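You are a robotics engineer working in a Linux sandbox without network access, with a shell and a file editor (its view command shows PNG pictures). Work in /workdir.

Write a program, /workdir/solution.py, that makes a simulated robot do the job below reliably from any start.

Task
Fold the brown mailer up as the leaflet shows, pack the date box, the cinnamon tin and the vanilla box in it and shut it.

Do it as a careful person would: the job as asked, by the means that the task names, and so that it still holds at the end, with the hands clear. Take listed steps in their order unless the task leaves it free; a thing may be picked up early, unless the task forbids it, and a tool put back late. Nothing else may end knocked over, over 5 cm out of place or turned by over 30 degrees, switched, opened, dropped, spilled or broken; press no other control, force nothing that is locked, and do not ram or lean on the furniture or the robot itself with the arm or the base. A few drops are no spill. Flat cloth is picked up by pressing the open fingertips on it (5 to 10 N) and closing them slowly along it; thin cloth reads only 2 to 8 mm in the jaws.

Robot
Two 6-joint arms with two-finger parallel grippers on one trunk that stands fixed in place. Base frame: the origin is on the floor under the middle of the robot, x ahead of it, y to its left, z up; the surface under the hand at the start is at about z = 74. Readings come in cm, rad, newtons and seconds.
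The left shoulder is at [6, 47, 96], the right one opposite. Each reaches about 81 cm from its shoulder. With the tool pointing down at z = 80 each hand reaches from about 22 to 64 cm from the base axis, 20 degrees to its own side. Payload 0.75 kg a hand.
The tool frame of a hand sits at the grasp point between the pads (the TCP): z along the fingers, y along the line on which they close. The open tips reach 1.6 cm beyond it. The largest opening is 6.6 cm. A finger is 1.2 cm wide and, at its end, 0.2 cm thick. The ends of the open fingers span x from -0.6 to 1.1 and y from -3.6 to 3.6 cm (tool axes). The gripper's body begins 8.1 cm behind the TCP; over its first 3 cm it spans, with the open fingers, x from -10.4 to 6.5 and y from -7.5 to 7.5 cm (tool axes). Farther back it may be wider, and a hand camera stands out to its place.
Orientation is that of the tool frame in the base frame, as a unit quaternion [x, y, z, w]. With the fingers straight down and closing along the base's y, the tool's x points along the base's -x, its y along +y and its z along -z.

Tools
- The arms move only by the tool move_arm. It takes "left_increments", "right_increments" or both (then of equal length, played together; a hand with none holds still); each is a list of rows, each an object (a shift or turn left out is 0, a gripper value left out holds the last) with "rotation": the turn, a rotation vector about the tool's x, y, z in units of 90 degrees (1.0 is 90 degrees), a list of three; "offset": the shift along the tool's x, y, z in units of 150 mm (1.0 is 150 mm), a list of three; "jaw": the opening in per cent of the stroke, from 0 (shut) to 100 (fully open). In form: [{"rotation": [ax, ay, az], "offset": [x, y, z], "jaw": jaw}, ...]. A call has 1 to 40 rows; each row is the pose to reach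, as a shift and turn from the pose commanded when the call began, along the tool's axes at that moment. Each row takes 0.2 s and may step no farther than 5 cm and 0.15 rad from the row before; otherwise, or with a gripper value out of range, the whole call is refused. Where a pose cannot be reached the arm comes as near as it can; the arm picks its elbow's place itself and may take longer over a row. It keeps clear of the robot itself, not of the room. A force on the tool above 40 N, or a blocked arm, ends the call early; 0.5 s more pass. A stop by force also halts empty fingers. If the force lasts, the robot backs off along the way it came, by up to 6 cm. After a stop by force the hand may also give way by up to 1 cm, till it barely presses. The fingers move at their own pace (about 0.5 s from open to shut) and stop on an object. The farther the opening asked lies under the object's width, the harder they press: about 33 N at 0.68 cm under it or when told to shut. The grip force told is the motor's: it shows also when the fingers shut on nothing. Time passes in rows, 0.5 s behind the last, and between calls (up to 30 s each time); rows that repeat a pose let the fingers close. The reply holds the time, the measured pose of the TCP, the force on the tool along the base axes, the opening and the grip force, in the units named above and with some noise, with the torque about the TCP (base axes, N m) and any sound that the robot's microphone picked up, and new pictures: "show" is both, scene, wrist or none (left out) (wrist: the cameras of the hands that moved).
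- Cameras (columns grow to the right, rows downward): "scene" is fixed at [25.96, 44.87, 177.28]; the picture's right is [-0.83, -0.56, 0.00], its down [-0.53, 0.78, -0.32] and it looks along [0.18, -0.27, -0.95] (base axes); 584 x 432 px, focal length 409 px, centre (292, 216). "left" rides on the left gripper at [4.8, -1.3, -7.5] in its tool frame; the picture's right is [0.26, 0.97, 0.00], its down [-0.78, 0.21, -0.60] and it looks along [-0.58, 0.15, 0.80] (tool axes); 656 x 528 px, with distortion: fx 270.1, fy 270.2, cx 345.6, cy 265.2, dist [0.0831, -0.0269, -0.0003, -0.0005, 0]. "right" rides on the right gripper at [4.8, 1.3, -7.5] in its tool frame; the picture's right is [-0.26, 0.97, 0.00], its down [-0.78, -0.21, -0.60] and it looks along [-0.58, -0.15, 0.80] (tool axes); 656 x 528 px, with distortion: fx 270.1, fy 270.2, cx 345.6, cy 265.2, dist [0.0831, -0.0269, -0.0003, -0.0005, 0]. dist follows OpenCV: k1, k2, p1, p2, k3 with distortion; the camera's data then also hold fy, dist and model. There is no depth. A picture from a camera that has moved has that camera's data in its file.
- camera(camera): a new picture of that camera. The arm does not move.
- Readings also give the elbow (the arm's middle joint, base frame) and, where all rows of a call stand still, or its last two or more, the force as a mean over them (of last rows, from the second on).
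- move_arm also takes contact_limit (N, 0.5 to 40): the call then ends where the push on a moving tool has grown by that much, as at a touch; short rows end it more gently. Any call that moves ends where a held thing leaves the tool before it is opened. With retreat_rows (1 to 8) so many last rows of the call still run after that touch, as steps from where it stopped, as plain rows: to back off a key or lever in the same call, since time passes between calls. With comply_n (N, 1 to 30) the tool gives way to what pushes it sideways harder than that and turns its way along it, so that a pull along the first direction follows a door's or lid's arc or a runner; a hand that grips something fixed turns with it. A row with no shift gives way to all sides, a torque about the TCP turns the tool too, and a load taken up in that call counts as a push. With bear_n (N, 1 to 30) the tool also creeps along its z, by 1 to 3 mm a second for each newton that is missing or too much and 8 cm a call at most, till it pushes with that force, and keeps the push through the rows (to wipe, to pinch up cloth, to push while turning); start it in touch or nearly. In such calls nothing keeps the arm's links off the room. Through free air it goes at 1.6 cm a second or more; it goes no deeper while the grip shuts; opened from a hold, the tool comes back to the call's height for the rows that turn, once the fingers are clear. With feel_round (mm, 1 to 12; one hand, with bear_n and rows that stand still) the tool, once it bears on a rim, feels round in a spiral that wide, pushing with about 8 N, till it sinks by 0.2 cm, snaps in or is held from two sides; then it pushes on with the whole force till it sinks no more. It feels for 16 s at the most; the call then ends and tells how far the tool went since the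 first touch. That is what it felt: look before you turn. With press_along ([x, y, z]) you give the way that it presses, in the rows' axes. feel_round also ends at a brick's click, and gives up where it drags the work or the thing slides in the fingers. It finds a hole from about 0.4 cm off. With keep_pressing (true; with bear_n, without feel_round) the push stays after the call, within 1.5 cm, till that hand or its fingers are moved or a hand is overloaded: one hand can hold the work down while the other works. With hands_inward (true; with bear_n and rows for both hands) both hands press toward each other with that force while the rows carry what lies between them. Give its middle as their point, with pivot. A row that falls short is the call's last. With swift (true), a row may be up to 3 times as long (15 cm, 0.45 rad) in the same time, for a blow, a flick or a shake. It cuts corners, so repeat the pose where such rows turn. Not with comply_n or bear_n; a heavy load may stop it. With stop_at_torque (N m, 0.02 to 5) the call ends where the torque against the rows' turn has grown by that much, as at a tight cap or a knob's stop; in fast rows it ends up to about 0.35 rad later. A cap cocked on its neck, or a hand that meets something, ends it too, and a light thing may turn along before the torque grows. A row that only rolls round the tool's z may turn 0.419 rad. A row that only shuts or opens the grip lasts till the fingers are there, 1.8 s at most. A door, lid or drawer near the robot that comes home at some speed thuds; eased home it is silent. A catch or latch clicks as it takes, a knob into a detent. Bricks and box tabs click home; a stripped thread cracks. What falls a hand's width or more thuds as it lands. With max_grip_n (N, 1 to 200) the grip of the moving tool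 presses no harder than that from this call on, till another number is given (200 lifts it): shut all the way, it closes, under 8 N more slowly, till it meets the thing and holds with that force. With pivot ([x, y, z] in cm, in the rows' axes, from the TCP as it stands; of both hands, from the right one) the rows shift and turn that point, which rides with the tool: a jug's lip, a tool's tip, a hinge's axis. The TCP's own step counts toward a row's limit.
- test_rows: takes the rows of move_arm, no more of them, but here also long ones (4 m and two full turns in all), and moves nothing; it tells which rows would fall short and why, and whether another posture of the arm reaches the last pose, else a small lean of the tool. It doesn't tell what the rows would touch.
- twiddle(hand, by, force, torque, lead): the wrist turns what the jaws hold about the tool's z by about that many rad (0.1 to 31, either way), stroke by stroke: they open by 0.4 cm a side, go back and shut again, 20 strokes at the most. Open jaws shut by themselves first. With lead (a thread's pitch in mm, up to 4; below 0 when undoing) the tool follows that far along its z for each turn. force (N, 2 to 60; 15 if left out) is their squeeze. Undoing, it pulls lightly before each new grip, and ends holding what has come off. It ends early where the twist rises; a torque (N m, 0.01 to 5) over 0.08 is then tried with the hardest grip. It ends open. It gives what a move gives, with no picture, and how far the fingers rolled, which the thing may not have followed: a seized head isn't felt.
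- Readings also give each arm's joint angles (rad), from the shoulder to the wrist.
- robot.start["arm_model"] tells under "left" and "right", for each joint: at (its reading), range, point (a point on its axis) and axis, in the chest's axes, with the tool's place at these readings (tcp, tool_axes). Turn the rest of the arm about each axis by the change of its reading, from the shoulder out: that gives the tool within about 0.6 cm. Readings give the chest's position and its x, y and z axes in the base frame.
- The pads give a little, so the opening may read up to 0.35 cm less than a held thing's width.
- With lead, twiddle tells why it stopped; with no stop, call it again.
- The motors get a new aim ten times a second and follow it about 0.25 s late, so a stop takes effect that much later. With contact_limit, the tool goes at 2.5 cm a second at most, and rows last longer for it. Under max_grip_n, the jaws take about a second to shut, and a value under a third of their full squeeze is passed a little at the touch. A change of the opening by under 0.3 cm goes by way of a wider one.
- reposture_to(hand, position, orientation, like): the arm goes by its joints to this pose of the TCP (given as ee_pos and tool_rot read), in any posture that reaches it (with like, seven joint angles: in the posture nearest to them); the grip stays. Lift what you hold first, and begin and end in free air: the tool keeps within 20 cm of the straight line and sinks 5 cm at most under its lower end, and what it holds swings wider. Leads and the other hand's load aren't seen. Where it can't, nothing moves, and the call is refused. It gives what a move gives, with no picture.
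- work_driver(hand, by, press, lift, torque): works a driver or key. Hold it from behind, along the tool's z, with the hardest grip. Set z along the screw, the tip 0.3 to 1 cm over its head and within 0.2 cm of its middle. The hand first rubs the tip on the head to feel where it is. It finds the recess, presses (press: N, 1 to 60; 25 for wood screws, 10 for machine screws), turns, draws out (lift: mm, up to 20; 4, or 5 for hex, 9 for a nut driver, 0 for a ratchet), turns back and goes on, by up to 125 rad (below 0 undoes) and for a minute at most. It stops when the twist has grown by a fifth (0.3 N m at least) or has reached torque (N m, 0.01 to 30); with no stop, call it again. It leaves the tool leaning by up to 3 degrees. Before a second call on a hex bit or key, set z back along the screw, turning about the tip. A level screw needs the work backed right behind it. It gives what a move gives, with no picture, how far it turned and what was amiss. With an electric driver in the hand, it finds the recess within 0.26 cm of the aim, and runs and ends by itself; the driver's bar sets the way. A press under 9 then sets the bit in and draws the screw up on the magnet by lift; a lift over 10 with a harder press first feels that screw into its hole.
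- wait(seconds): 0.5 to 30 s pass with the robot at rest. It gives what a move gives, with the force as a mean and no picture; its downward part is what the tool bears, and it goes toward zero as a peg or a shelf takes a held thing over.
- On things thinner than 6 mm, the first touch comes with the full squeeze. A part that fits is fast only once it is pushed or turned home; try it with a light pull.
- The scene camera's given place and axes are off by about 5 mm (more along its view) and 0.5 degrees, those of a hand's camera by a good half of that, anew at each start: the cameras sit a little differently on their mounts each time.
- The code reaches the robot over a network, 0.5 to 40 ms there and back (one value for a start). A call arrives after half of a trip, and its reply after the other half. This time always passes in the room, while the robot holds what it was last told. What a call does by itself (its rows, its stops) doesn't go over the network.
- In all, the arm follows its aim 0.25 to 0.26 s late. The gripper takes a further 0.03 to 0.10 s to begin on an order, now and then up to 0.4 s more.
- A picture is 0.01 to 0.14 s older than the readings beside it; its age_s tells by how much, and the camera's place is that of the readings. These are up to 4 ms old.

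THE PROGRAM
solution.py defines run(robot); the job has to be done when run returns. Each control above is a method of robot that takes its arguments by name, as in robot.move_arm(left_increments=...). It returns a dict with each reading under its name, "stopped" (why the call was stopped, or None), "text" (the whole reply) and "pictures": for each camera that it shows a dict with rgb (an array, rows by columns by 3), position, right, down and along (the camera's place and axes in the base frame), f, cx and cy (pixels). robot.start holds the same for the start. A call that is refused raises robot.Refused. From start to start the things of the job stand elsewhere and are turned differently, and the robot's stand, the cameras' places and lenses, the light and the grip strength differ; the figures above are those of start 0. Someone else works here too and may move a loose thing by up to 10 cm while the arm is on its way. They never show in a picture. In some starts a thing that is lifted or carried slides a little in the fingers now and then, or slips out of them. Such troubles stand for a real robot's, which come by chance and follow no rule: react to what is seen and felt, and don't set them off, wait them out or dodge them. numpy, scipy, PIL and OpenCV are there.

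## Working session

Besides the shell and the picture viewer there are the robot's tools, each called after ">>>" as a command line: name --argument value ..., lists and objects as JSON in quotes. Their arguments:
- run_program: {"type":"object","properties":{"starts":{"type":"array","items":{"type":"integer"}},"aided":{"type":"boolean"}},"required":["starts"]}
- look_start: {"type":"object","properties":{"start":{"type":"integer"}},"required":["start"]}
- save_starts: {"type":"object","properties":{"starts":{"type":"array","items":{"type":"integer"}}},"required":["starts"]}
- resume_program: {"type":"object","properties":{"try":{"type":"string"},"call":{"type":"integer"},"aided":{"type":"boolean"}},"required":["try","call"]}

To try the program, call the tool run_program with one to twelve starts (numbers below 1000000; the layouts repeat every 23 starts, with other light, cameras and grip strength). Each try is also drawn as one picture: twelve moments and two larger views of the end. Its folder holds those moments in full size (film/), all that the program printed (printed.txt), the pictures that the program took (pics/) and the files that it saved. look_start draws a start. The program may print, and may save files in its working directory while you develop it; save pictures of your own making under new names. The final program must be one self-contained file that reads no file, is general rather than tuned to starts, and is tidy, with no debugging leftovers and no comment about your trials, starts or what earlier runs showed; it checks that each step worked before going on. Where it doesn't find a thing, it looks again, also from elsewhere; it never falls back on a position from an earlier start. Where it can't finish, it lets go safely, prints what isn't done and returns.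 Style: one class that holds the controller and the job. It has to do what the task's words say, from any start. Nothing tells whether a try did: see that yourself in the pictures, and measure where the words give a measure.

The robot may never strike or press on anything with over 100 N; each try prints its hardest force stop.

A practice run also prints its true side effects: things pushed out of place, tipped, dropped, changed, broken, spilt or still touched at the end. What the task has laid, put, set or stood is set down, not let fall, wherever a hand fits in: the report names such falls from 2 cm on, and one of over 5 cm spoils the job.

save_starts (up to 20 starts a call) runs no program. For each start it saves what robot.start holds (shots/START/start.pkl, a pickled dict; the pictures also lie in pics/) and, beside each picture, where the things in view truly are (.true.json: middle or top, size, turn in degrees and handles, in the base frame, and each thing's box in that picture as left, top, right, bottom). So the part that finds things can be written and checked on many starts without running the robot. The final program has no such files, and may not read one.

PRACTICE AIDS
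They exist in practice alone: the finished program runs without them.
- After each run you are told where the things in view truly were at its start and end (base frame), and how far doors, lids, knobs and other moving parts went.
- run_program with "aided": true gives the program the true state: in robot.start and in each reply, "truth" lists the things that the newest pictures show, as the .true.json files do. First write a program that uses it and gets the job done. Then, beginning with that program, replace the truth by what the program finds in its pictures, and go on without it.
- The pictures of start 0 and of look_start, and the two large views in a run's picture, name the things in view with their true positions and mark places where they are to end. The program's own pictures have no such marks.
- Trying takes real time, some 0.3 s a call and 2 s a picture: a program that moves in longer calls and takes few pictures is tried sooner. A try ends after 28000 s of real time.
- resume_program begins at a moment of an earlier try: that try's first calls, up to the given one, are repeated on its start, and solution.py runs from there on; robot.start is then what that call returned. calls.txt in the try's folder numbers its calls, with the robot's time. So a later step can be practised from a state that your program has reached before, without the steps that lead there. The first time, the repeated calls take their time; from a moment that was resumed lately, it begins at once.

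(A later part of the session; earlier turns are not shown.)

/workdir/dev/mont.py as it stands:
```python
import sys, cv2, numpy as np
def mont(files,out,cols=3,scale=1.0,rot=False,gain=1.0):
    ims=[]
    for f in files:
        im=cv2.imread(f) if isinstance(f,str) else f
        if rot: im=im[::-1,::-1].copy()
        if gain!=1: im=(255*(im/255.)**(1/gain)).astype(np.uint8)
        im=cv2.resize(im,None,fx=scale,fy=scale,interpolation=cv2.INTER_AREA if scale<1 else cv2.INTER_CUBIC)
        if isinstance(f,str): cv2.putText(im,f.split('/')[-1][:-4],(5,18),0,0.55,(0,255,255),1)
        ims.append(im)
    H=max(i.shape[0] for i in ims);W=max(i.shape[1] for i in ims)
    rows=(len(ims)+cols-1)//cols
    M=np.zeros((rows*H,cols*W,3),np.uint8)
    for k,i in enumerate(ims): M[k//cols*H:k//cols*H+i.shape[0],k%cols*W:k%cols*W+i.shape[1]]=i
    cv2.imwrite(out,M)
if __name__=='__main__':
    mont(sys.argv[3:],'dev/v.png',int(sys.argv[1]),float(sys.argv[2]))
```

```bash
cd /workdir; cat src/p3_way.py src/p5_fold.py
```

```text
    # ------------------------------------------------------------------------------------ keeping clear

    def arm_points(self, hand, q, jaw):
        """The fingers, the rest of the hand and the arm's links, as balls."""
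        frame, joints, _ = self.links(hand, q)
        fingers, palm = (place(frame, np.vstack([half, half * (1, -1, 1)]))
                         for half in (FINGER[0] + (0, jaw / 2, 0), np.vstack([part[0] for part in PALM])))
        links = np.vstack([np.linspace(joints[3], joints[2], 8), np.linspace(joints[2], joints[0], 8)])
        return balls(fingers), balls(palm), balls(links, ARM_RADIUS)

    def panel(self, name, state={}):
        """Where a panel of the blank's drawing is. A state may name other folds and another place of the box."""
        return state.get("box", self.box) @ panel_frames({**self.folds, **state})[name]

    def card_points(self, state={}, names=PANELS):
        """Points all over these panels of the mailer."""
        if self.box is None or not names:
            return NOTHING
        box, frames = state.get("box", self.box), panel_frames({**self.folds, **state})
        return balls(np.vstack([place(box @ frames[name], PANEL_POINTS[name]) for name in names]), CARD / 2)

    def assume(self, state):
        self.box = state.get("box", self.box)
        self.folds = {name: state.get(name, angle) for name, angle in self.folds.items()}

    @contextlib.contextmanager
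    def imagining(self, state):
        before = dict(self.folds, box=self.box)
        self.assume(state)
        try:
            yield
        finally:
            self.assume(before)

    def surroundings(self, hand):
        """All that a hand must keep off besides the mailer."""
        other = OTHER[hand]
        return np.vstack([self.clutter, *self.arm_points(other, self.aim[other], self.jaw[other])])

    def clearance(self, hand, q, jaw, things, touched=NOTHING):
        """How near (cm) the arm comes to the table, the stand and things; the fingers may meet `touched`."""
        frame = self.forward(hand, q)

        def gap(others, solids, inner):
            local = (others[:, :3] - frame[:3, 3]) @ frame[:3, :3]
            near = np.abs(local + (0, 0, 10)).max(1) < 22
            local = local[near]
            local[:, 1] = np.abs(local[:, 1]) - inner
            return min(((planes[:, :3] @ local.T + planes[:, 3:]).max(0) - others[near, 3]).min(initial=9)
                       for _, planes in solids)

        fingers, palm, links = self.arm_points(hand, q, jaw)
        column = balls(self.shoulder[hand] - np.outer((0, 5, 10), UP), 6.0)
        everything = np.vstack([things, touched])
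        parts = np.vstack([fingers, palm, links[:12]])
        stand = np.hypot(np.maximum(parts[:, 0] - STAND_FRONT, 0), np.maximum(parts[:, 2] - STAND_TOP, 0))
        tall = everything[everything[:, 2] + everything[:, 3] > links[:, 2].min() - 9]
        arm = cdist(links[:, :3], tall[:, :3]) - tall[:, 3] - ARM_RADIUS
        return min(gap(things, [FINGER], jaw / 2), gap(np.vstack([everything, column]), PALM, 0), arm.min(initial=9),
                   (stand - parts[:, 3]).min() - 0.5, palm[:, 2].min() - TABLE, links[:, 2].min() - ARM_RADIUS - TABLE,
                   fingers[:, 2].min() - TABLE + 3 * (len(touched) > 0))

    def travel(self, hand, goal):
        """Takes the arm to these joint angles by a way that is clear."""
        things, start = np.vstack([self.surroundings(hand), self.card_points()]), self.aim[hand]
        ends = [self.clearance(hand, q, self.jaw[hand], things) - 0.3 for q in (start, goal)]

        def clear(a, b):
            for q in np.linspace(a, b, int(np.abs(b - a).max() / 0.05) + 2):
                margins = [end + 4 * np.abs(q - at).max() for end, at in zip(ends, (start, goal))]
                if self.clearance(hand, q, self.jaw[hand], things) < min(2.5, *margins):
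                    return False
            return True

        raised = [[q - (0, lift, 0, 0, 0, 0) for q in (start, goal)] for lift in (0.15, 0.3, 0.5, 0.8)]
        routes = [[]] + [route for pair in raised for route in (pair[:1], pair[1:], pair)]
        chance = np.random.default_rng(0)
        routes += [[np.clip(q + chance.normal(0, (0.25, 0.25, 0.3, 0.5, 0.5, 0.5)), LOW, HIGH) for q in raised[k % 4]]
                   for k in range(300)]
        for route in routes:
            stops = [start, *route, goal]
            if all(clear(a, b) for a, b in zip(stops, stops[1:])):
                for q in stops[1:]:
                    self.swing(hand, q)
                return
        raise RuntimeError(f"the {hand} arm has no clear way")

    def card_gap(self, state, things):
        """How near (cm) the mailer comes to the stand and to things."""
        points = self.card_points(state)[:, :3]
        stand = np.hypot(np.maximum(points[:, 0] - STAND_FRONT, 0),
                         np.maximum(np.maximum(points[:, 2] - STAND_TOP, STAND_BOTTOM - points[:, 2]), 0))
        gaps = cKDTree(points).query(things[:, :3], distance_upper_bound=12)[0] - things[:, 3]
        return min(stand.min(), gaps.min(initial=9))

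    def vetted(self, hand, plans, things=None, margin=0.8):
        """Those plans that the arm can follow clear of everything, each with its joint angles. A plan has steps:
        a tool pose, an opening and the mailer's state. It names the panels that the fingers touch, and may say
        that it goes on from given joint angles or that it moves the mailer."""
        things = self.surroundings(hand) if things is None else things
        for plan in plans:
            path, jaws, states = zip(*plan["steps"])
            touch = plan.get("touch", ())
            rest = [name for name in PANELS if name not in touch]
            if "from" in plan:
                chains = [self.track(hand, plan["from"], path, 99, 9)[1:]]
            else:
                chains = [self.track(hand, q, path[1:], 99, 9) for q in self.postures(hand, path[0])
                          if self.leeway(q[None]) > 0.03]
            chains = [chain for chain in chains if self.leeway(chain) > 0.03]
            chains.sort(key=lambda chain: 0.02 * np.abs(chain[0] - self.aim[hand]).sum() - min(self.leeway(chain), 0.3))
            for chain in chains:
                if all(self.clearance(hand, q, jaw, np.vstack([things, self.card_points(state, rest)]),
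                                      self.card_points(state, touch)) > margin
                       and ("box" not in state or self.card_gap(state, things) > 1.2)
                       for q, jaw, state in list(zip(chain, jaws, states))[::-1]):
                    yield dict(plan, chain=chain, path=path)
                    break

    def approach(self, hand, plans, things=None):
        """Goes to the start of the first plan that the arm can follow, and returns it."""
        for plan in self.vetted(hand, plans, things):
            self.travel(hand, plan["chain"][0])
            return plan
        raise RuntimeError(f"the {hand} hand cannot get to its work")

    @staticmethod
    def stay_at(frame):
        return {"steps": [(frame, STROKE, {})]}

    def follow(self, hand, steps, **options):
        return self.follow_all({hand: steps}, **options)

    def follow_all(self, plans, **options):
        """Takes one hand or both through steps of their plans."""
        stopped = self.drive({hand: [(frame, state.get("push", np.zeros(3)), jaw) for frame, jaw, state in steps]
                              for hand, steps in plans.items()}, **options)
        for steps in plans.values():
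            self.assume(steps[-1][2])
        return stopped

    def bearing(self, hand, point):
        """The heading (degrees) from the shoulder to a point."""
        x, y, _ = point - self.shoulder[hand]
        return np.degrees(np.arctan2(y, x))

    def park(self, hand):
        """Takes the hand aside, out of the scene camera's view of the work."""
        self.approach(hand, [self.stay_at(tool((32, -60 * SIDE[hand], TABLE + 26), -25 * SIDE[hand], 5))])

    # ------------------------------------------------------------------------------------ calibration

    def viewpoints(self, hand, target, roll, tilt, height):
        """Tool poses from which the hand's camera looks at a point on the table, or as near it as it can."""
        axis = np.array([-0.58, -0.15 * SIDE[hand], 0.8])
        home = unit((self.shoulder[hand] - target) * (1, 1, 0))
        for back in (0, 5, 10, 15, 20, -6, -12):
            for swerve in (0, 25, -25):
                frame = tool(target + back * home + height * UP, self.bearing(hand, target) + swerve, tilt, roll)
                eye, sight = place(frame, (4.8, 0, -7.5)), frame[:3, :3] @ axis
                seen = eye + sight * (eye[2] - TABLE) / max(-sight[2], 0.6)
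                yield self.stay_at(shift((target + back * home - seen) * (1, 1, 0)) @ frame)

    def calibrate(self):
        """Learns where hands and cameras truly are from pictures of the flat blank."""
        stations = ((0, 0, 16, 4), (75, 20, 12, 8), (0, 25, 12, 14), (-75, 35, 10, 0), (-70, 0, 16, 12),
                    (0, -15, 12, -3), (90, 45, 12, 2))
        sightings, fingers = [self.find_blank()], []
        for hand in HANDS:
            views = []
            for roll, tilt, height, v in stations:
                try:
                    self.approach(hand, self.viewpoints(hand, place(self.box, (0, v, 0)), roll, tilt, height))
                except RuntimeError:
                    continue
                views.append(self.look(hand))
                yaw = np.arctan2(self.box[1, 0], self.box[0, 0])
                frame = self.search_blank(views[-1], self.box[:2, 3], 8, yaw + np.radians(np.arange(-12, 13, 2)))
                match = self.fit_blank(views[-1], frame, np.array([1, 1, 1, 0.05, 0.05, 0.05]))[1]
                if len(match[0]) > 60:
                    sightings.append((views[-1], match))
            fingers.append((views[0], self.match_fingers(views)))
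            self.park(hand)
        self.sightings = sightings, fingers
        return self.adjust(sightings, fingers)


    # ---------------------------------------------------------------------------------------- holding down

    def felt(self, hand):
        return np.array(self.reply[f"{hand}_wrist_force"])

    def bear(self, hand, force):
        """Presses down until the tool feels this force."""
        for _ in range(12):
            missing = force - self.felt(hand)[2]
            if abs(missing) < 1 + force / 10:
                return
            self.move(hand, push=self.push[hand] - np.clip(0.6 * missing, -10, 6) * UP, hold=1)

    def touch_down(self, hand, plan, force):
        """Lowers the fingertips along a plan's first steps on to what lies there, and presses on it."""
        self.travel(hand, plan["chain"][0])
        self.move(hand, plan["path"][1], jaw=STROKE)
        self.move(hand, shift(0.05 * UP) @ plan["path"][2], step=0.5, hold=1)
        self.bear(hand, force)

    def give_way(self, hand, tip=TIP):
        """Takes the place where a fingertip has got to as the aim."""
        gap = place(self.here(hand), tip) - place(self.aimed(hand), tip)
        self.steer(hand, self.track(hand, self.aim[hand], [shift(gap) @ self.aimed(hand)])[-1], False)

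    def lift_off(self, hand):
        """Takes the pressing fingertips off."""
        self.move(hand)
        self.move(hand, shift(6 * UP) @ self.aimed(hand))

    def lies_flat(self, name):
        return name is None or abs(self.folds[name]) < 4 and self.lies_flat(PANELS[name][0])

    def press_plans(self, hand, spots):
        """Ways to set the open fingertips on spots (u, v) of panels that lie flat, the most upright first."""
        for tilt, spot, swerve, roll in itertools.product(range(0, 46, 9), spots, (0, 20, -20, 40, -40), (0, 180)):
            point = place(self.box, (*spot, CARD))
            heading, corner = self.bearing(hand, point) + swerve, TIP + (0.5 - roll / 180, 0, 0)
            yield {"steps": [(tool(point + height * UP, heading, tilt, roll, corner), STROKE, {}) for height in (6, 1, 0)],
                   "touch": [name for name in PANELS if self.lies_flat(name)]}

    def swept(self, hand, plan):
        """All the room that a hand and the mailer take up during a plan."""
        parts = [part for q, (_, jaw, _) in zip(plan["chain"], plan["steps"]) for part in self.arm_points(hand, q, jaw)]
        return np.vstack(parts + [self.card_points(state, self.moved_by(state)) for _, _, state in plan["steps"]])

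    @staticmethod
    def moved_by(state):
        """The panels that move with these creases."""
        names = []
        for name, (parent, *_) in PANELS.items():
            if name in state or parent in names:
                names.append(name)
        return names

    # ---------------------------------------------------------------------------------------- ploughing

    def plough_plans(self, name, contacts):
        """Ways to lift a flat panel by pushing the rear fingertip against its edge: friction carries it.
        A contact is a point of the edge and the heading of the push, both on the blank."""
        for (u, v, heading), tilt, roll in itertools.product(contacts, (15, 5), (90, -90)):
            tip, along = TIP - (0, np.sign(roll) * STROKE / 2, 0), about_z(np.radians(heading))[:, 0]
            facing = self.box @ tool((0, 0, 0), heading, tilt, roll)
            states = [{name: angle} for angle in (0, 0, 0, *range(0, 43, 7))]
            points = [place(self.box, (u, v, height) - 0.7 * along) for height in (4.5, 0.9, 0.05)]
            points += [place(self.panel(name, state), (u, v, 0.1)) for state in states[3:]]
            yield {"steps": [(pose(facing[:3, :3], point) @ shift(-tip), STROKE, state)
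                             for point, state in zip(points, states)],
                   "touch": [name], "tip": tip, "spots": list(self.spots_along((u, v), along[:2])),
                   "ways": [self.panel(name, state)[:3, :3] @ along for state in states[3:]]}

    def spots_along(self, start, way):
        """Spots well inside flat panels on a line over the blank, the farthest first."""
        flat = [np.float32(PANELS[name][3]) for name in PANELS if self.lies_flat(name)]
        for distance in range(48, 17, -3):
            spot = start + distance * way
            if all(any(cv2.pointPolygonTest(shape, tuple(spot + gap), True) > -0.4 for shape in flat)
                   for gap in ((0, 0), (3, 0), (0, 3), (-3, 0), (0, -3))):
                yield spot

    def plough(self, hand, plan, force):
        """Follows a plough plan while the other hand holds the blank. Returns how high the edge came."""
        path, tip, ways = plan["path"], plan["tip"], plan["ways"]
        self.touch_down(hand, plan, 4)
        down = self.push[hand][2] + 2
        for _ in range(8):
            self.give_way(hand, tip)
            self.move(hand, push=7 * ways[0] + down * UP, hold=1)
            if -self.felt(hand) @ ways[0] > max(self.felt(hand)[2], 0) + 3.5:
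                break
            down += np.clip(0.5 * (self.felt(hand)[2] - 2), -1.5, 5)
        push, height = force, 0.0
        self.move(hand, push=push * ways[0] + (down + 1) * UP, hold=1)
        self.give_way(hand, tip)
        offset = shift(place(self.aimed(hand), tip) - place(path[3], tip))
        for waypoint, way in zip(path[4:], ways[1:]):
            push = min(push + 0.6 * (force + self.felt(hand) @ way), force + 8)
            self.move(hand, offset @ waypoint, push=push * way, step=0.3)
            if -self.felt(hand) @ way < 6:
                break
            height = place(self.here(hand), tip)[2] - TABLE
        else:
            self.move(hand, push=(0, 0, 0), step=1.0)
        self.move(hand, shift(-2.5 * ways[0] + UP) @ self.aimed(hand), step=1.5)
        return height

    # ------------------------------------------------------------------------------ scooping and pinching

    @staticmethod
    def pinch_pose(point, heading, roll):
        """The tool's pose on the blank's drawing when it pinches the card with its fingertips at a point."""
        return tool((*point, CARD / 2), heading, 90, roll)

    def scoop_steps(self, name, pinch, depth, state):
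        """Slips the lower finger under a panel's raised edge and lifts the panel till it lies along the finger."""
        under = self.panel(name, state) @ shift((STROKE - CARD) / 2 * UP) @ pinch
        tip = TIP - (0, np.sign(under[2, 1]) * STROKE / 2, 0)
        edge = place(self.panel(name) @ pinch, TIP - (0, 0, depth))
        edge[2] = max(edge[2] - 1.45, TABLE + 0.45)
        inward = unit(under[:3, 2] * (1, 1, 0))
        points = [edge - 3.5 * inward + 5 * UP, edge - 1.8 * inward, edge + 0.9 * inward]
        return [(pose(under[:3, :3], point) @ shift(-tip), STROKE, {}) for point in points] + [(under, STROKE, state)]

    def held_steps(self, name, pinch, states):
        return [(self.panel(name, state) @ pinch, 0, state) for state in states]

    def let_go(self, hand, opening=2.5, back=6):
        """Opens a pinch and draws the fingers off."""
        self.move(hand, jaw=opening, hold=1)
        self.move(hand, self.aimed(hand) @ shift((0, 0, -back)), step=1.5)

    def carry_states(self, start, goal):
        """The box sliding and turning from one place on the table to another."""
        return [{"box": box} for box in between(start, goal, 3.0, 0.15)]

    # ------------------------------------------------------------------------------ the front and back walls

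    def ear_plans(self, wall, raising):
        """Ways to scoop up a wall's left ear and pinch it, and then, if raising, to turn the wall past upright."""
        ear, sign = f"left {wall} ear", 1 if wall == "back" else -1
        for angle, entry, skew in itertools.product((45, 55), (10, 0, -15, -30), (33, 27) if raising else (0,)):
            along = about_z(np.radians(-sign * entry))[:2, 0]
            first = self.pinch_pose((-15.75, sign * (10.2 + entry / 25)) + 3.3 * along, -sign * entry, -sign * 90)
            pinch = self.pinch_pose((-12.1, sign * 11.1), -sign * skew, -sign * 90) if raising else first
            states = [{ear: angle}] + [{wall: OVERBEND * part, ear: np.interp(part, (0, 0.7), (angle, 5))}
                                       for part in np.linspace(0, 1, 10)[1:] if raising]
            steps = self.scoop_steps(ear, first, 3.3, states[0]) + self.scoop_steps(ear, pinch, 3.3, states[0])[-1:]
            yield {"steps": steps + self.held_steps(ear, pinch, states), "touch": [ear, wall], "pinch": pinch}

    def plan_ear(self, wall, raising):
        """Plans for holding the blank down, for lifting the wall's left ear and for what is done with it."""
        ear, sign = f"left {wall} ear", 1 if wall == "back" else -1
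        contacts = [(-15.75, sign * 11.7, -sign * heading) for heading in (18, 26, 34, 42)]
        contacts += [(-14.6, sign * 12.4, -sign * 58), (-15.75, sign * 9.2, 0)]
        with self.imagining({ear: max(self.folds[ear], 17)}):
            work = next(self.vetted("left", self.ear_plans(wall, raising), self.clutter), None)
        if work:
            scoop = self.swept("left", dict(work, steps=work["steps"][:6]))
            with self.imagining({ear: 0}):
                for plough in self.vetted("left", self.plough_plans(ear, contacts), self.clutter):
                    room = np.vstack([self.clutter, scoop, self.swept("left", plough)])
                    for holding in self.vetted("right", self.press_plans("right", plough["spots"]), room, 1.2):
                        return holding, plough, work
        return None

    def pinch_ear(self, wall, raising):
        """Gets a wall's left ear off the table and between the left fingers. Returns the plan that is begun."""
        ear = f"left {wall} ear"
        holding, plough, _ = self.plan_ear(wall, raising)
        self.touch_down("right", holding, 26)
        for _ in range(3):
            if self.folds[ear] < 12:
                self.folds[ear] = max(self.folds[ear], np.degrees(np.arcsin(self.plough("left", plough, 18) / 5.75)) - 20)
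                self.note("left", "ploughed %.0f" % self.folds[ear])
        plan = self.approach("left", self.ear_plans(wall, raising), self.clutter)
        self.follow("left", plan["steps"][1:2], step=1.5)
        self.follow("left", plan["steps"][2:5], step=0.8)
        self.follow("left", plan["steps"][5:6], step=0.7, hold=2)
        self.lift_off("right")
        return plan
```

```bash
cd /workdir; cat src/p6_work.py dev/harness.py dev/lib.py dev/build.py; for e in e12 e13 e14 e16; do echo "## $e"; cat dev/$e.py; done
```

```text
    # ------------------------------------------------------------------------------ pinching and pushing

    def pinch_plans(self, name, spots, headings, then=(), opening=5.0):
        """Ways to take a panel that stands free between the fingers, and then to take it through states."""
        for heading, spot, roll in itertools.product(headings, spots, (90, -90)):
            pinch = self.pinch_pose(spot, heading, roll)
            there = self.panel(name) @ pinch
            steps = [(there @ shift((0, 0, -back)), opening, {}) for back in (7, 3.5, 0)]
            yield {"steps": steps + self.held_steps(name, pinch, [{}, *then]), "touch": self.neighbours(name)}

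    def neighbours(self, name):
        """A panel and those that go on from it in its plane."""
        return [name] + [other for other, (parent, *_) in PANELS.items() if parent == name and abs(self.folds[other]) < 30
                         or other == PANELS[name][0] and abs(self.folds[name]) < 30]

    def pinch(self, hand, plans):
        """Pinches a panel by the first plan that the arm can follow, and returns the plan's further steps."""
        plan = self.approach(hand, plans)
        self.move(hand, jaw=plan["steps"][0][1])
        self.follow(hand, plan["steps"][1:3], step=1.5)
        self.follow(hand, plan["steps"][3:4], hold=4)
        return plan["steps"][4:]

    def holding_steps(self, hand, name, states):
        """The steps that take the panel which a hand holds through states."""
        return self.held_steps(name, np.linalg.inv(self.panel(name)) @ self.aimed(hand), states)

    def against(self, name, state, frame, jaw, face=-1):
        """The tool's pose, shifted till the fingers just touch a panel's outer face (or, with 1, its inner one)."""
        panel, half = self.panel(name, state), FINE_FINGER[0] + (0, jaw / 2, 0)
        points = place(np.linalg.inv(panel) @ frame, np.vstack([half, half * (1, -1, 1)]))
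        gap = (face * (points[over_panel(name, points), 2] - CARD / 2)).min(initial=9) - CARD / 2
        return shift(-face * gap * panel[:3, 2]) @ frame

    def push_plans(self, name, spot, states, facings, force, off=1.5, also=()):
        """Ways to take a panel through states with the shut fingertips on a spot of its outer face. A facing is
        the tool's heading, tilt and roll in the mailer's frame, at the start and at the end."""
        states = [dict(state, push=force * (k > 0) * self.panel(name, state)[:3, 2]) for k, state in enumerate(states)]
        for first, last in facings:
            frames = [pose((self.ground() @ tool((0, 0, 0), *facing))[:3, :3], place(self.panel(name, state), (*spot, 0)))
                      for state, facing in zip(states, np.linspace(first, last, len(states)))]
            steps = [(self.against(name, state, frame @ shift(-TIP), 0), 0, state) for frame, state in zip(frames, states)]
            near = shift(-off * self.panel(name, states[0])[:3, 2]) @ steps[0][0]
            yield {"steps": [(near @ shift((0, 0, -5)), 0, {}), (near, 0, {})] + steps, "touch": [name, *also]}

    def ground(self):
        """The frame of the panel that the mailer lies on: its floor or its back wall."""
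        return max(self.box, self.panel("back"), key=lambda frame: frame[2, 2])

    @staticmethod
    def on_back(frame, angle):
        """The state of the mailer lying on its back wall, with the floor raised by an angle."""
        return {"back": angle, "box": frame @ np.linalg.inv(panel_frames({"back": angle})["back"])}

    def rocked(self, angle):
        """The mailer's pose when it is rocked back about its back crease."""
        return self.box @ turn((1, 0, 0), -angle, (0, 6.15, 0))

    def ear_push_plans(self, side, wall):
        ear, sign = f"{side} {wall} ear", 1 if wall == "back" else -1
        inward, toward = 90 + 90 * SIDE[side], -SIDE[side] * sign
        facings = [((inward + toward * first, tilt, roll), (inward + toward * last, tilt, roll))
                   for last, first, tilt, roll in itertools.product((45, 30, 60), (-10, -25, 0), (50, 60, 40), (0, 180, 90, -90))]
        states = [{ear: angle} for angle in np.linspace(self.folds[ear], 160, 9)]
        return self.push_plans(ear, (14.6 * SIDE[side], 10.2 * sign), states, facings, 2.0)

    def roll_plans(self, side):
        """Ways to stand a side's outer wall up, to roll its inner wall over and to squeeze the two together."""
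        sign, (outer, top, inner) = SIDE[side], (f"{side} {name}" for name in ("outer", "top", "inner"))
        rolled = (self.folds[top] + self.folds[inner]) / 2
        states = [{outer: angle} for angle in np.linspace(self.folds[outer], 90, 5)]
        states += [{outer: 90, top: angle, inner: angle} for angle in np.linspace(rolled, 90, 10)[1:]]
        for v, skew, roll in itertools.product((-1, -2, 0), (0, 12, 24), (90, -90)):
            steps = []
            for state in states:
                wall = self.panel(outer, state)
                spot = place(self.panel(inner, state), (22.8 * sign, v, 0))
                across = place(np.linalg.inv(wall), spot)[2]
                roll_angle = state.get(top, 0)
                jaw = min(STROKE * (state[outer] - self.folds[outer]) / (90 - self.folds[outer]),
                          across + np.interp(roll_angle, (45, 55, 80), (9, 1.5, 0)))
                facing = wall @ self.pinch_pose((0, 0), 90 + sign * (90 - skew), roll)
                lead = TIP + (0, np.sign(facing[:3, 1] @ wall[:3, 2]) * jaw / 2, 0)
                frame = pose(facing[:3, :3], spot) @ shift(-lead)
                if roll_angle < 30:
                    frame = self.against(inner, state, frame, jaw)
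                steps.append((frame, jaw, dict(state, push=2.5 * (roll_angle < 70) * self.panel(inner, state)[:3, 2])))
            near = shift(-1.5 * self.panel(inner)[:3, 2]) @ steps[0][0]
            yield {"steps": [(near @ shift((0, 0, -5)), 0, {}), (near, 0, {})] + steps,
                   "touch": [outer, top, inner, f"{side} front ear", f"{side} back ear"]}

    def flap_plans(self, side):
        """Ways to scoop up a side's flap and to raise it."""
        sign, outer, inner = SIDE[side], f"{side} outer", f"{side} inner"
        for angle, entry, roll in itertools.product((45, 55), (0, 15, -15), (90, -90)):
            pinch = self.pinch_pose((22.5 * sign, -2.5), 90 + 90 * sign + entry, roll)
            under = shift((STROKE - CARD) / 2 * UP) @ pinch
            steps = self.scoop_steps(inner, pinch, 3.0, {outer: angle})[:3]
            tip = TIP - (0, np.sign(steps[0][0][2, 1]) * STROKE / 2, 0)
            for raised in np.arange(5, 86, 10):
                frame = self.panel(inner, {outer: max(raised, angle)}) @ under
                spot = place(self.panel(inner, {outer: raised}), (sign * np.interp(raised, (0, angle), (24.3, 22.5)), -2.5, 0))
                steps.append((pose(frame[:3, :3], spot) @ shift(-tip), STROKE, {outer: raised}))
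            yield {"steps": steps, "touch": [outer, f"{side} top", inner]}

    @staticmethod
    def creased(angle):
        """The back wall folded forward, with its ears bent out of the side walls' way."""
        ears = np.interp(angle, (100, 150), (0, -55))
        return {"back": angle, "left back ear": ears, "right back ear": ears}

    def ramp_plans(self):
        """Ways to hold the right fingers where the right back ear comes down on them and is bent back."""
        ear, last = "right back ear", self.creased(CREASE)
        for tilt, heading, roll in itertools.product((60, 55, 64), (180, 165, 195), (180, 0)):
            facing = self.box @ tool((0, 0, 0), heading, tilt, roll)
            frame = pose(facing[:3, :3], place(self.panel(ear, last), (13.3, 10.4, CARD))) @ shift(-TIP)
            frame = self.against(ear, last, frame, 0, 1)
            steps = [(frame, 0, self.creased(angle)) for angle in np.linspace(90, CREASE, 12)]
            yield {"steps": [(frame @ shift((0, 0, -6)), 0, {})] + steps, "touch": [ear, "right outer"]}


# ======== development harness (not part of the final program) ========
import pickle, base64, zlib, time, traceback
np.set_printoptions(precision=2, suppress=True, linewidth=200)
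def short(n): return n.replace('brown mailer ','').replace('right ','R').replace('left ','L').replace(' wall','').replace('wall ','').replace('lid wing','wing').replace('tuck ','').replace(' ','')
def yaw_of(T): return np.degrees(np.arctan2(T[1,0],T[0,0]))
LOG=[]
NAMES={'front wall':'front','back wall':'back','lid':'lid','tuck flap':'flap',**{f'{d} {a}':f'{d} {b}' for d in HANDS for a,b in (('front ear','front ear'),('back ear','back ear'),('outer wall','outer'),('wall top','top'),('inner wall','inner'),('lid wing','wing'))}}
MID={'floor':(0,0),'front':(0,-9.78),'back':(0,9.82),'lid':(0,19.45),'flap':(0,28.8),**{f'{d} {a}':(SIDE[d]*u,v) for d in HANDS for a,u,v in (('outer',14,0),('top',17.98,0),('inner',21.91,0),('front ear',12.76,-9.68),('back ear',12.76,9.68),('wing',11.9,19.48))}}
class Spy:
    def __init__(s,robot,n=0): s.r=robot; s.n=n; s.start=robot.start; s.Refused=robot.Refused; s.truth={}; s.new={}; s.sounds=[]
    def __getattr__(s,name):
        if name.startswith('__'): raise AttributeError(name)
        def f(**kw):
            r=getattr(s.r,name)(**kw); s.n+=1
            if r.get('truth'): s.new={t['name']:t for t in r['truth']}; s.truth.update(s.new)
            if r.get('stopped'): print('   [%d] STOPPED'%s.n,r['stopped'])
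            for l in r['text'].split('\n'):
                if 'sound' in l.lower() or 'heard' in l or 'click' in l or 'thud' in l or 'out of reach' in l: print('   [%d]'%s.n,l[:150])
            return r
        return f
class Dev(MailerPacker):
    def play(s,orders,options):
        r=MailerPacker.play(s,orders,options)
        if not r:
            for h in orders: LOG.append((s.robot.n,h,s.sent[h],s.joints(h)-s.zero[h],np.r_[s.reply[h+'_wrist_force'],s.reply[h+'_wrist_torque']],s.way[h].copy(),s.push[h].copy(),s.aim[h]-s.zero[h]))
        return r
    def ang(s,cam,*names):
        v=s.look(cam); s.keep(v); T={short(n):t for n,t in s.robot.new.items()}
        return ' '.join('%s=%.1f'%(n,T[n]['now']) if n in T else n+'=?' for n in names)
    def note(s,h,tag,tip=TIP): s.rep(h,tag,tip)
    def true_state(s):
        T={('floor' if n=='brown mailer' else NAMES.get(n[13:])):t for n,t in s.robot.new.items() if n.startswith('brown mailer')}; T.pop(None,None)
        folds=dict(s.folds,**{n:t['now'] for n,t in T.items() if 'now' in t}); F=panel_frames(folds)
        def known(n): return n in ('floor',None) or (n in T and known(PANELS[n][0]))
        ns=[n for n in T]; W=np.array([1 if known(n) else 0.15 for n in ns])[:,None]
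        P=np.array([place(F[n],(*MID[n],0.15)) for n in ns]); Q=np.array([T[n]['centre'] for n in ns])+(0,0,0.04)
        B0=np.linalg.inv(s.fix)@s.box if hasattr(s,'fix') else s.box
        x=least_squares(lambda x:np.r_[(W*(place(B0@nudge(x),P)-Q)).ravel(),0.01*x[:3],0.1*x[3:]],np.zeros(6)).x
        return B0@nudge(x),folds
    def observe(s,tag='',cam='scene'):
        s.see(tag,cam); B,s.folds=s.true_state()
        if not hasattr(s,'fix'): s.fix=s.box@np.linalg.inv(B)
        s.box=s.fix@B
        b=s.robot.truth.get('goods board')
        if b and len(s.clutter)==0:
            g=np.array([(x,y,z) for x in np.linspace(-.5,.5,11)*b['size'][0] for y in np.linspace(-.5,.5,13)*b['size'][1] for z in (1.6,)])
            s.clutter=balls(place(s.fix@on_table(*b['centre'][:2],np.radians(b['yaw'])),g))
    def ck(s,name):
        d={k:v for k,v in s.__dict__.items() if k not in ('robot','sightings','reply') and not k.startswith('_')}
        d['reply']={k:v for k,v in s.reply.items() if k not in ('pictures','arm_model','truth')}
        pickle.dump((s.robot.n,d),open('ck_%s.pkl'%name,'wb')); print('== ck',name,'call',s.robot.n,'t=%.0f'%s.reply['clock'])
    def see(s,tag='',cam='scene'):
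        v=s.look(cam); T=s.robot.new; o=''
        if hasattr(s,'fix') and sum(n.startswith('brown') for n in T)>2:
            D=np.linalg.inv(s.box)@s.fix@s.true_state()[0]; o='| box off %s %s'%(D[:3,3].round(1),np.degrees(Rotation.from_matrix(D[:3,:3]).as_rotvec()).round())
        print('   [%d]'%s.robot.n,tag,' '.join('%s=%.0f'%(short(n),t['now']) for n,t in sorted(T.items()) if 'now' in t and abs(t['now'])>1.5),o)
        s.keep(v,tag); return v
    def keep(s,v,tag=''):
        pickle.dump(dict(view={k:x for k,x in v.items() if k!='log'},box=s.box,folds=dict(s.folds),truth=dict(s.robot.truth),new=list(s.robot.new),aim={h:s.joints(h) for h in HANDS},jaw=dict(s.jaw),tag=tag),open('v%03d.pkl'%s.robot.n,'wb'))
    def rep(s,h,tag='',tip=TIP):
        B=np.linalg.inv(s.box); a=place(B@s.here(h),tip); b=place(B@s.aimed(h),tip)
        print('   [%d]'%s.robot.n,tag,h[0],'tip',a,'err',a-b,'F',B[:3,:3]@np.array(s.reply[h+'_wrist_force']),'w',s.reply[h+'_width'])
def run(robot):
    if CK:
        n,d=pickle.loads(zlib.decompress(base64.b64decode(CK))); m=Dev.__new__(Dev); d.pop('pinch',None); m.__dict__.update(d); m.robot=Spy(robot,n)
    else: m=Dev(Spy(robot))
    try: experiment(m)
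    except Exception: print(''.join(traceback.format_exc().splitlines(True)[-7:]))
    pickle.dump(LOG,open('log.pkl','wb'))
import sys,pickle,json,glob,time,os
import numpy as np
np.set_printoptions(precision=2,suppress=True,linewidth=200)
SRC=''.join(open(f).read() for f in sorted(glob.glob('/workdir/src/p[0-8]*.py')))
exec(compile(SRC,'src','exec'))
sys.path.insert(0,'/workdir/dev')
from mont import mont
class Fake:
    def __init__(s,i):
        s.start=pickle.load(open(f'/workdir/shots/{i}/start.pkl','rb')); s.pics=dict(s.start['pictures'])
        s.truth={t['name']:t for c in ('left','right','scene') for t in json.load(open(glob.glob(f'/workdir/shots/{i}/pics/*{c}.true.json')[0]))['things']}
    def camera(s,camera): return {'pictures':{camera:s.pics[camera]}}
def yaw_of(T): return np.degrees(np.arctan2(T[1,0],T[0,0]))

def load(ck,view=None):
    n,d=pickle.load(open(ck,'rb')); m=MailerPacker.__new__(MailerPacker); d.pop('pinch',None); m.__dict__.update(d)
    if view:
        v=pickle.load(open(view,'rb')); m.aim=dict(v['aim']); m.jaw=dict(v['jaw']); m.box=v['box']; m.folds=dict(v['folds'])
    return m
def why(m,hand,plans,things=None,n=12):
    things=m.surroundings(hand) if things is None else things
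    k=0
    for plan in plans:
        path,jaws,states=zip(*plan['steps']); touch=plan.get('touch',()); rest=[x for x in PANELS if x not in touch]
        for q in ([plan['from']] if 'from' in plan else m.postures(hand,path[0])):
            ch=m.track(hand,q,path,99,9)[1:]; lw=m.leeway(ch)
            if lw<0.03:
                if lw>-0.6: L=np.minimum(ch-LOW,HIGH-ch); i,j=np.unravel_index(L.argmin(),L.shape); print('  lee %.2f step %d joint %d swing %.2f'%(lw,i,j,np.abs(np.diff(ch,axis=0)).max(initial=0)))
                continue
            c=[m.clearance(hand,q,j,np.vstack([things,m.card_points(f,rest)]),m.card_points(f,touch)) for q,j,f in zip(ch,jaws,states)]
            print('z',path[-1][:3,2],'lee %.2f'%lw,'clear',np.round(c,1)); k+=1
        if k>=n: break
def layout(i):
    f=Fake(i); m=MailerPacker(f); t=f.truth; b=t.get('brown mailer') or t.get('brown mailer inside')
    m.box=on_table(*b['centre'][:2],np.radians(b['yaw'])); b=t.get('goods board')
    if b is None:
        c=t['cinnamon tin']; b=dict(centre=c['centre'],yaw=c['yaw'])
    g=np.array([(x,y,1.6) for x in np.linspace(-9.5,9.5,11) for y in np.linspace(-12.5,12.5,13)]+[(x,y,3.2) for x in np.linspace(-6,6,7) for y in np.linspace(-10.5,10.5,11)])
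    m.clutter=balls(place(on_table(*b['centre'][:2],np.radians(b['yaw'])),g)); return m
def where(B): return '(%.0f %.0f %.0f)'%(*B[:2,3],yaw_of(B))
def showlog(run,ck,a,b,tip=TIP,hand=None,box=None):
    m=load(ck); B=np.linalg.inv(m.box if box is None else box)
    for n,h,sent,q,w,way,push,aim in pickle.load(open(run+'/log.pkl','rb')):
        if a<=n<=b and hand in (None,h):
            T=B@m.forward(h,q+m.zero[h]); A=B@m.forward(h,aim+m.zero[h])
            print(n,h[0],'tip',place(T,tip),'aim',place(A,tip),'F',(B[:3,:3]@w[:3]).round(1),'push',(B[:3,:3]@push).round(1),'y',T[:3,1].round(1))
class Dry(MailerPacker):
    """offline stand-in: plays nothing, the arm is where it is aimed"""
    def play(s,orders,options):
        for h in orders: s.sent[h]=orders[h][-1][0]
    def swing(s,h,g): s.aim[h]=g; s.sent[h]=s.forward(h,g)
    def joints(s,h): return s.aim[h] if hasattr(s,'aim') else MailerPacker.joints(s,h)
    def rep(s,h,tag='',tip=None): print('rep',h,tag)
    def see(s,tag='',cam=''): pass
    def observe(s,tag='',cam=''): print('observe',tag)
    def ck(s,n): print('ck',n)
    note=rep
class Mute:
    def wait(s,**k): pass
def dry(exp,ck,view=None,prep=None):
    m=load(ck,view); m.__class__=Dry; m.robot=Mute(); g=dict(globals()); exec(open(exp).read(),g)
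    if prep: prep(m)
    g['experiment'](m); return m
import sys,glob,pickle,base64,zlib,os
# usage: build.py experiment.py [checkpoint.pkl]   |   build.py final
os.chdir('/workdir')
src=''.join(open(f).read() for f in sorted(glob.glob('src/p[0-8]*.py')))
if sys.argv[1]=='final': out=src+open('src/p9_run.py').read()
else:
    ck=''
    if len(sys.argv)>2:
        b=open(sys.argv[2],'rb').read(); ck=base64.b64encode(zlib.compress(b)).decode(); print('resume: try',os.path.dirname(sys.argv[2]),'call',pickle.loads(b)[0])
    out=src+open('dev/harness.py').read()+open(sys.argv[1]).read()+'\nCK=%r\n'%ck
compile(out,'solution.py','exec'); open('solution.py','w').write(out)
## e12
def experiment(m):
    E='left back ear'; SET=67; goal=on_table(34,22,np.radians(-88)); m.folds[E]=5
    m.follow('left',m.holding_steps('left',E,[dict(s,back=SET) for s in m.carry_states(m.box,goal)]),step=1.5,hold=1)
    states=[{'back':SET,'box':m.rocked(SET-w),E:np.interp(w,(0,70),(45,5))} for w in np.linspace(SET,0,7)]
    m.follow('left',m.holding_steps('left',E,states),step=1.5,hold=1); m.rep('left','laid')
    m.let_go('left',5,5); m.move('left',shift(4*UP)@m.aimed('left')); m.folds[E]=15; m.see('let go'); m.ck('onback')
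    t=m.robot.new['brown mailer']; print(t, m.box[:3,3],m.fix[:3,3])
    m.box=m.fix@turn(UP,t['yaw'],t['centre'])@turn((1,0,0),-t['tilt'],t['centre'])@shift(np.array(t['centre'])-(0,0,0.15)); print(m.box); m.folds['back']=t['tilt']
    then=[{'front':np.interp(k,(0,1),(0,100)),'box':m.rocked(-t['tilt']*k)} for k in np.linspace(0,1,9)[1:]]
    S=m.pinch('left',m.pinch_plans('front',[(-2,-10.6)],[70,80],then,6.6)); m.rep('left','pinched'); m.see()
    m.follow('left',S[:4],step=1.5,hold=1); m.rep('left','half'); m.see()
    m.follow('left',S[4:],step=1.5,hold=1); m.rep('left','down'); m.see(); m.ck('front')
## e13
def ears(m,h):
    for wall in ('back','front'):
        ear=f'{h} {wall} ear'
        P=next(m.vetted(h,m.ear_push_plans(h,wall),margin=0.5)); m.travel(h,P['chain'][0]); m.move(h,jaw=0); S=P['steps']
        m.follow(h,S[1:6],step=1.2,hold=1); m.rep(h,str(round(S[5][2][ear]))); m.see()
        m.follow(h,S[6:],step=1.2,hold=1); m.rep(h,'160'); m.see(); m.robot.wait(seconds=12); m.see()
        m.follow(h,[(p,j,{ear:s[ear]}) for p,j,s in S[5:-1][::-1]],step=1.5); m.move(h,m.aimed(h)@shift((0,0,-7))); m.observe('ear done')
def experiment(m):
    m.observe(); tilt=np.degrees(np.arccos(m.box[2,2]))
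    then=[{'front':np.interp(k,(0,1),(0,100)),'box':m.rocked(-tilt*k)} for k in np.linspace(0,1,9)[1:]]
    S=m.pinch('left',m.pinch_plans('front',[(-2,-10.6)],[70,80],then,6.6)); m.rep('left','pinched'); m.see()
    m.follow('left',S[:4],step=1.5,hold=1); m.rep('left','half'); m.see()
    m.follow('left',S[4:],step=1.5,hold=1); m.rep('left','down'); m.see(); m.ck('front')
    m.follow('left',m.holding_steps('left','front',[{'front':91,'box':on_table(36,22,np.radians(-95))}]),step=1.5,hold=1); m.observe('station')
    m.pinch('right',m.pinch_plans('front',[(7.3,-10.6)],[140,130])); m.rep('right','pinched')
    m.let_go('left',4,6); m.move('right',push=-12*UP,hold=1); m.rep('right','press'); m.park('left'); m.observe('held'); m.ck('held')
    ears(m,'left'); m.ck('ears')
    flat=m.box; A=m.aimed('right'); m.move('right',shift(3.5*UP)@A,step=1,hold=1); m.park('left'); m.observe('lifted')
    P=m.approach('left',m.flap_plans('left')); S=P['steps']; m.follow('left',S[1:2],step=1.5); m.follow('left',S[2:5],step=0.8,hold=1); m.rep('left','under'); m.see()
    m.move('right',A,push=-15*UP,step=1,hold=1); m.box=flat; m.folds['front']=91; m.folds['left outer']=0
    S=next(m.vetted('left',m.flap_plans('left')))['steps']; m.see('lowered')
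    m.follow('left',S[5:8],step=1,hold=1); m.rep('left','45'); m.see()
    m.follow('left',S[8:],step=1,hold=1); m.rep('left','85'); m.see(); m.see('','left'); m.ck('raised')
## e14
def experiment(m):
    h='left'; m.robot.wait(seconds=6)
    with m.imagining({'left outer':0}): S=next(m.vetted(h,m.flap_plans(h)))['steps']
    m.follow(h,S[6:-1][::-1],step=1.5,hold=1); m.move(h,m.aimed(h)@shift((0,0,-7))); m.park(h); m.observe('sprung'); m.ck('sprung')
    P=m.approach(h,m.roll_plans(h)); S=P['steps']; m.move(h,jaw=0)
    m.follow(h,S[1:7],step=1.2,hold=1); m.rep(h,'up'); m.see()
    for k in range(7,16):
        m.follow(h,S[k:k+1],step=0.8,hold=1)
        if k>=9: m.rep(h,'roll %d'%S[k][2]['left top']); m.see('',h)
    m.move(h,jaw=0,hold=4); m.rep(h,'shut'); m.see('',h); m.see(); m.ck('squeezed')
    m.let_go(h,4,8); m.see('',h); m.park(h); m.observe('after'); m.ck('rolled')
## e16
def experiment(m):
    E='left back ear'; goal=on_table(41,28,np.radians(-106)); N=10
    boxes=between(m.box,goal,np.linalg.norm(goal[:3,3]-m.box[:3,3])/9.99,9)
    states=[{'back':a,E:np.interp(a,(0,70),(45,0)),'box':boxes[k]} for k,a in enumerate(np.linspace(10,90,N))]
    G=np.linalg.inv(m.panel(E))@m.aimed('left')
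    m.follow('left',m.holding_steps('left',E,states),step=1.5,hold=1); m.rep('left','90'); m.observe('up'); m.ck('up')
    K=m.approach('right',m.ramp_plans()); m.move('right',jaw=0); m.follow('right',K['steps'][1:2],step=1.5,hold=1); m.rep('right','ramp')
    S=m.held_steps(E,G,[m.creased(a) for a in (90,100,110,120,130,140,150,158,165,171,176)])
    for p,j,s in S:
        f=np.interp(s['back'],(90,176),(5,15))
        m.follow('left',[(p,j,dict(s,push=f*m.panel('back',s)[:3,2]*(1,1,1) if s['back']>125 else -f*UP))],step=0.8,hold=1)
        if s['back']>115: m.rep('left','%.0f'%s['back']); m.see()
    m.robot.wait(seconds=14); m.see(); m.rep('right','ramp'); m.ck('hard')
    m.follow('left',S[:-1][::-1],step=1,hold=1); m.see()
    m.follow('right',K['steps'][:1]); m.park('right'); m.observe('90'); m.ck('creased')
    m.let_go('left',4,6); m.observe('free')
```

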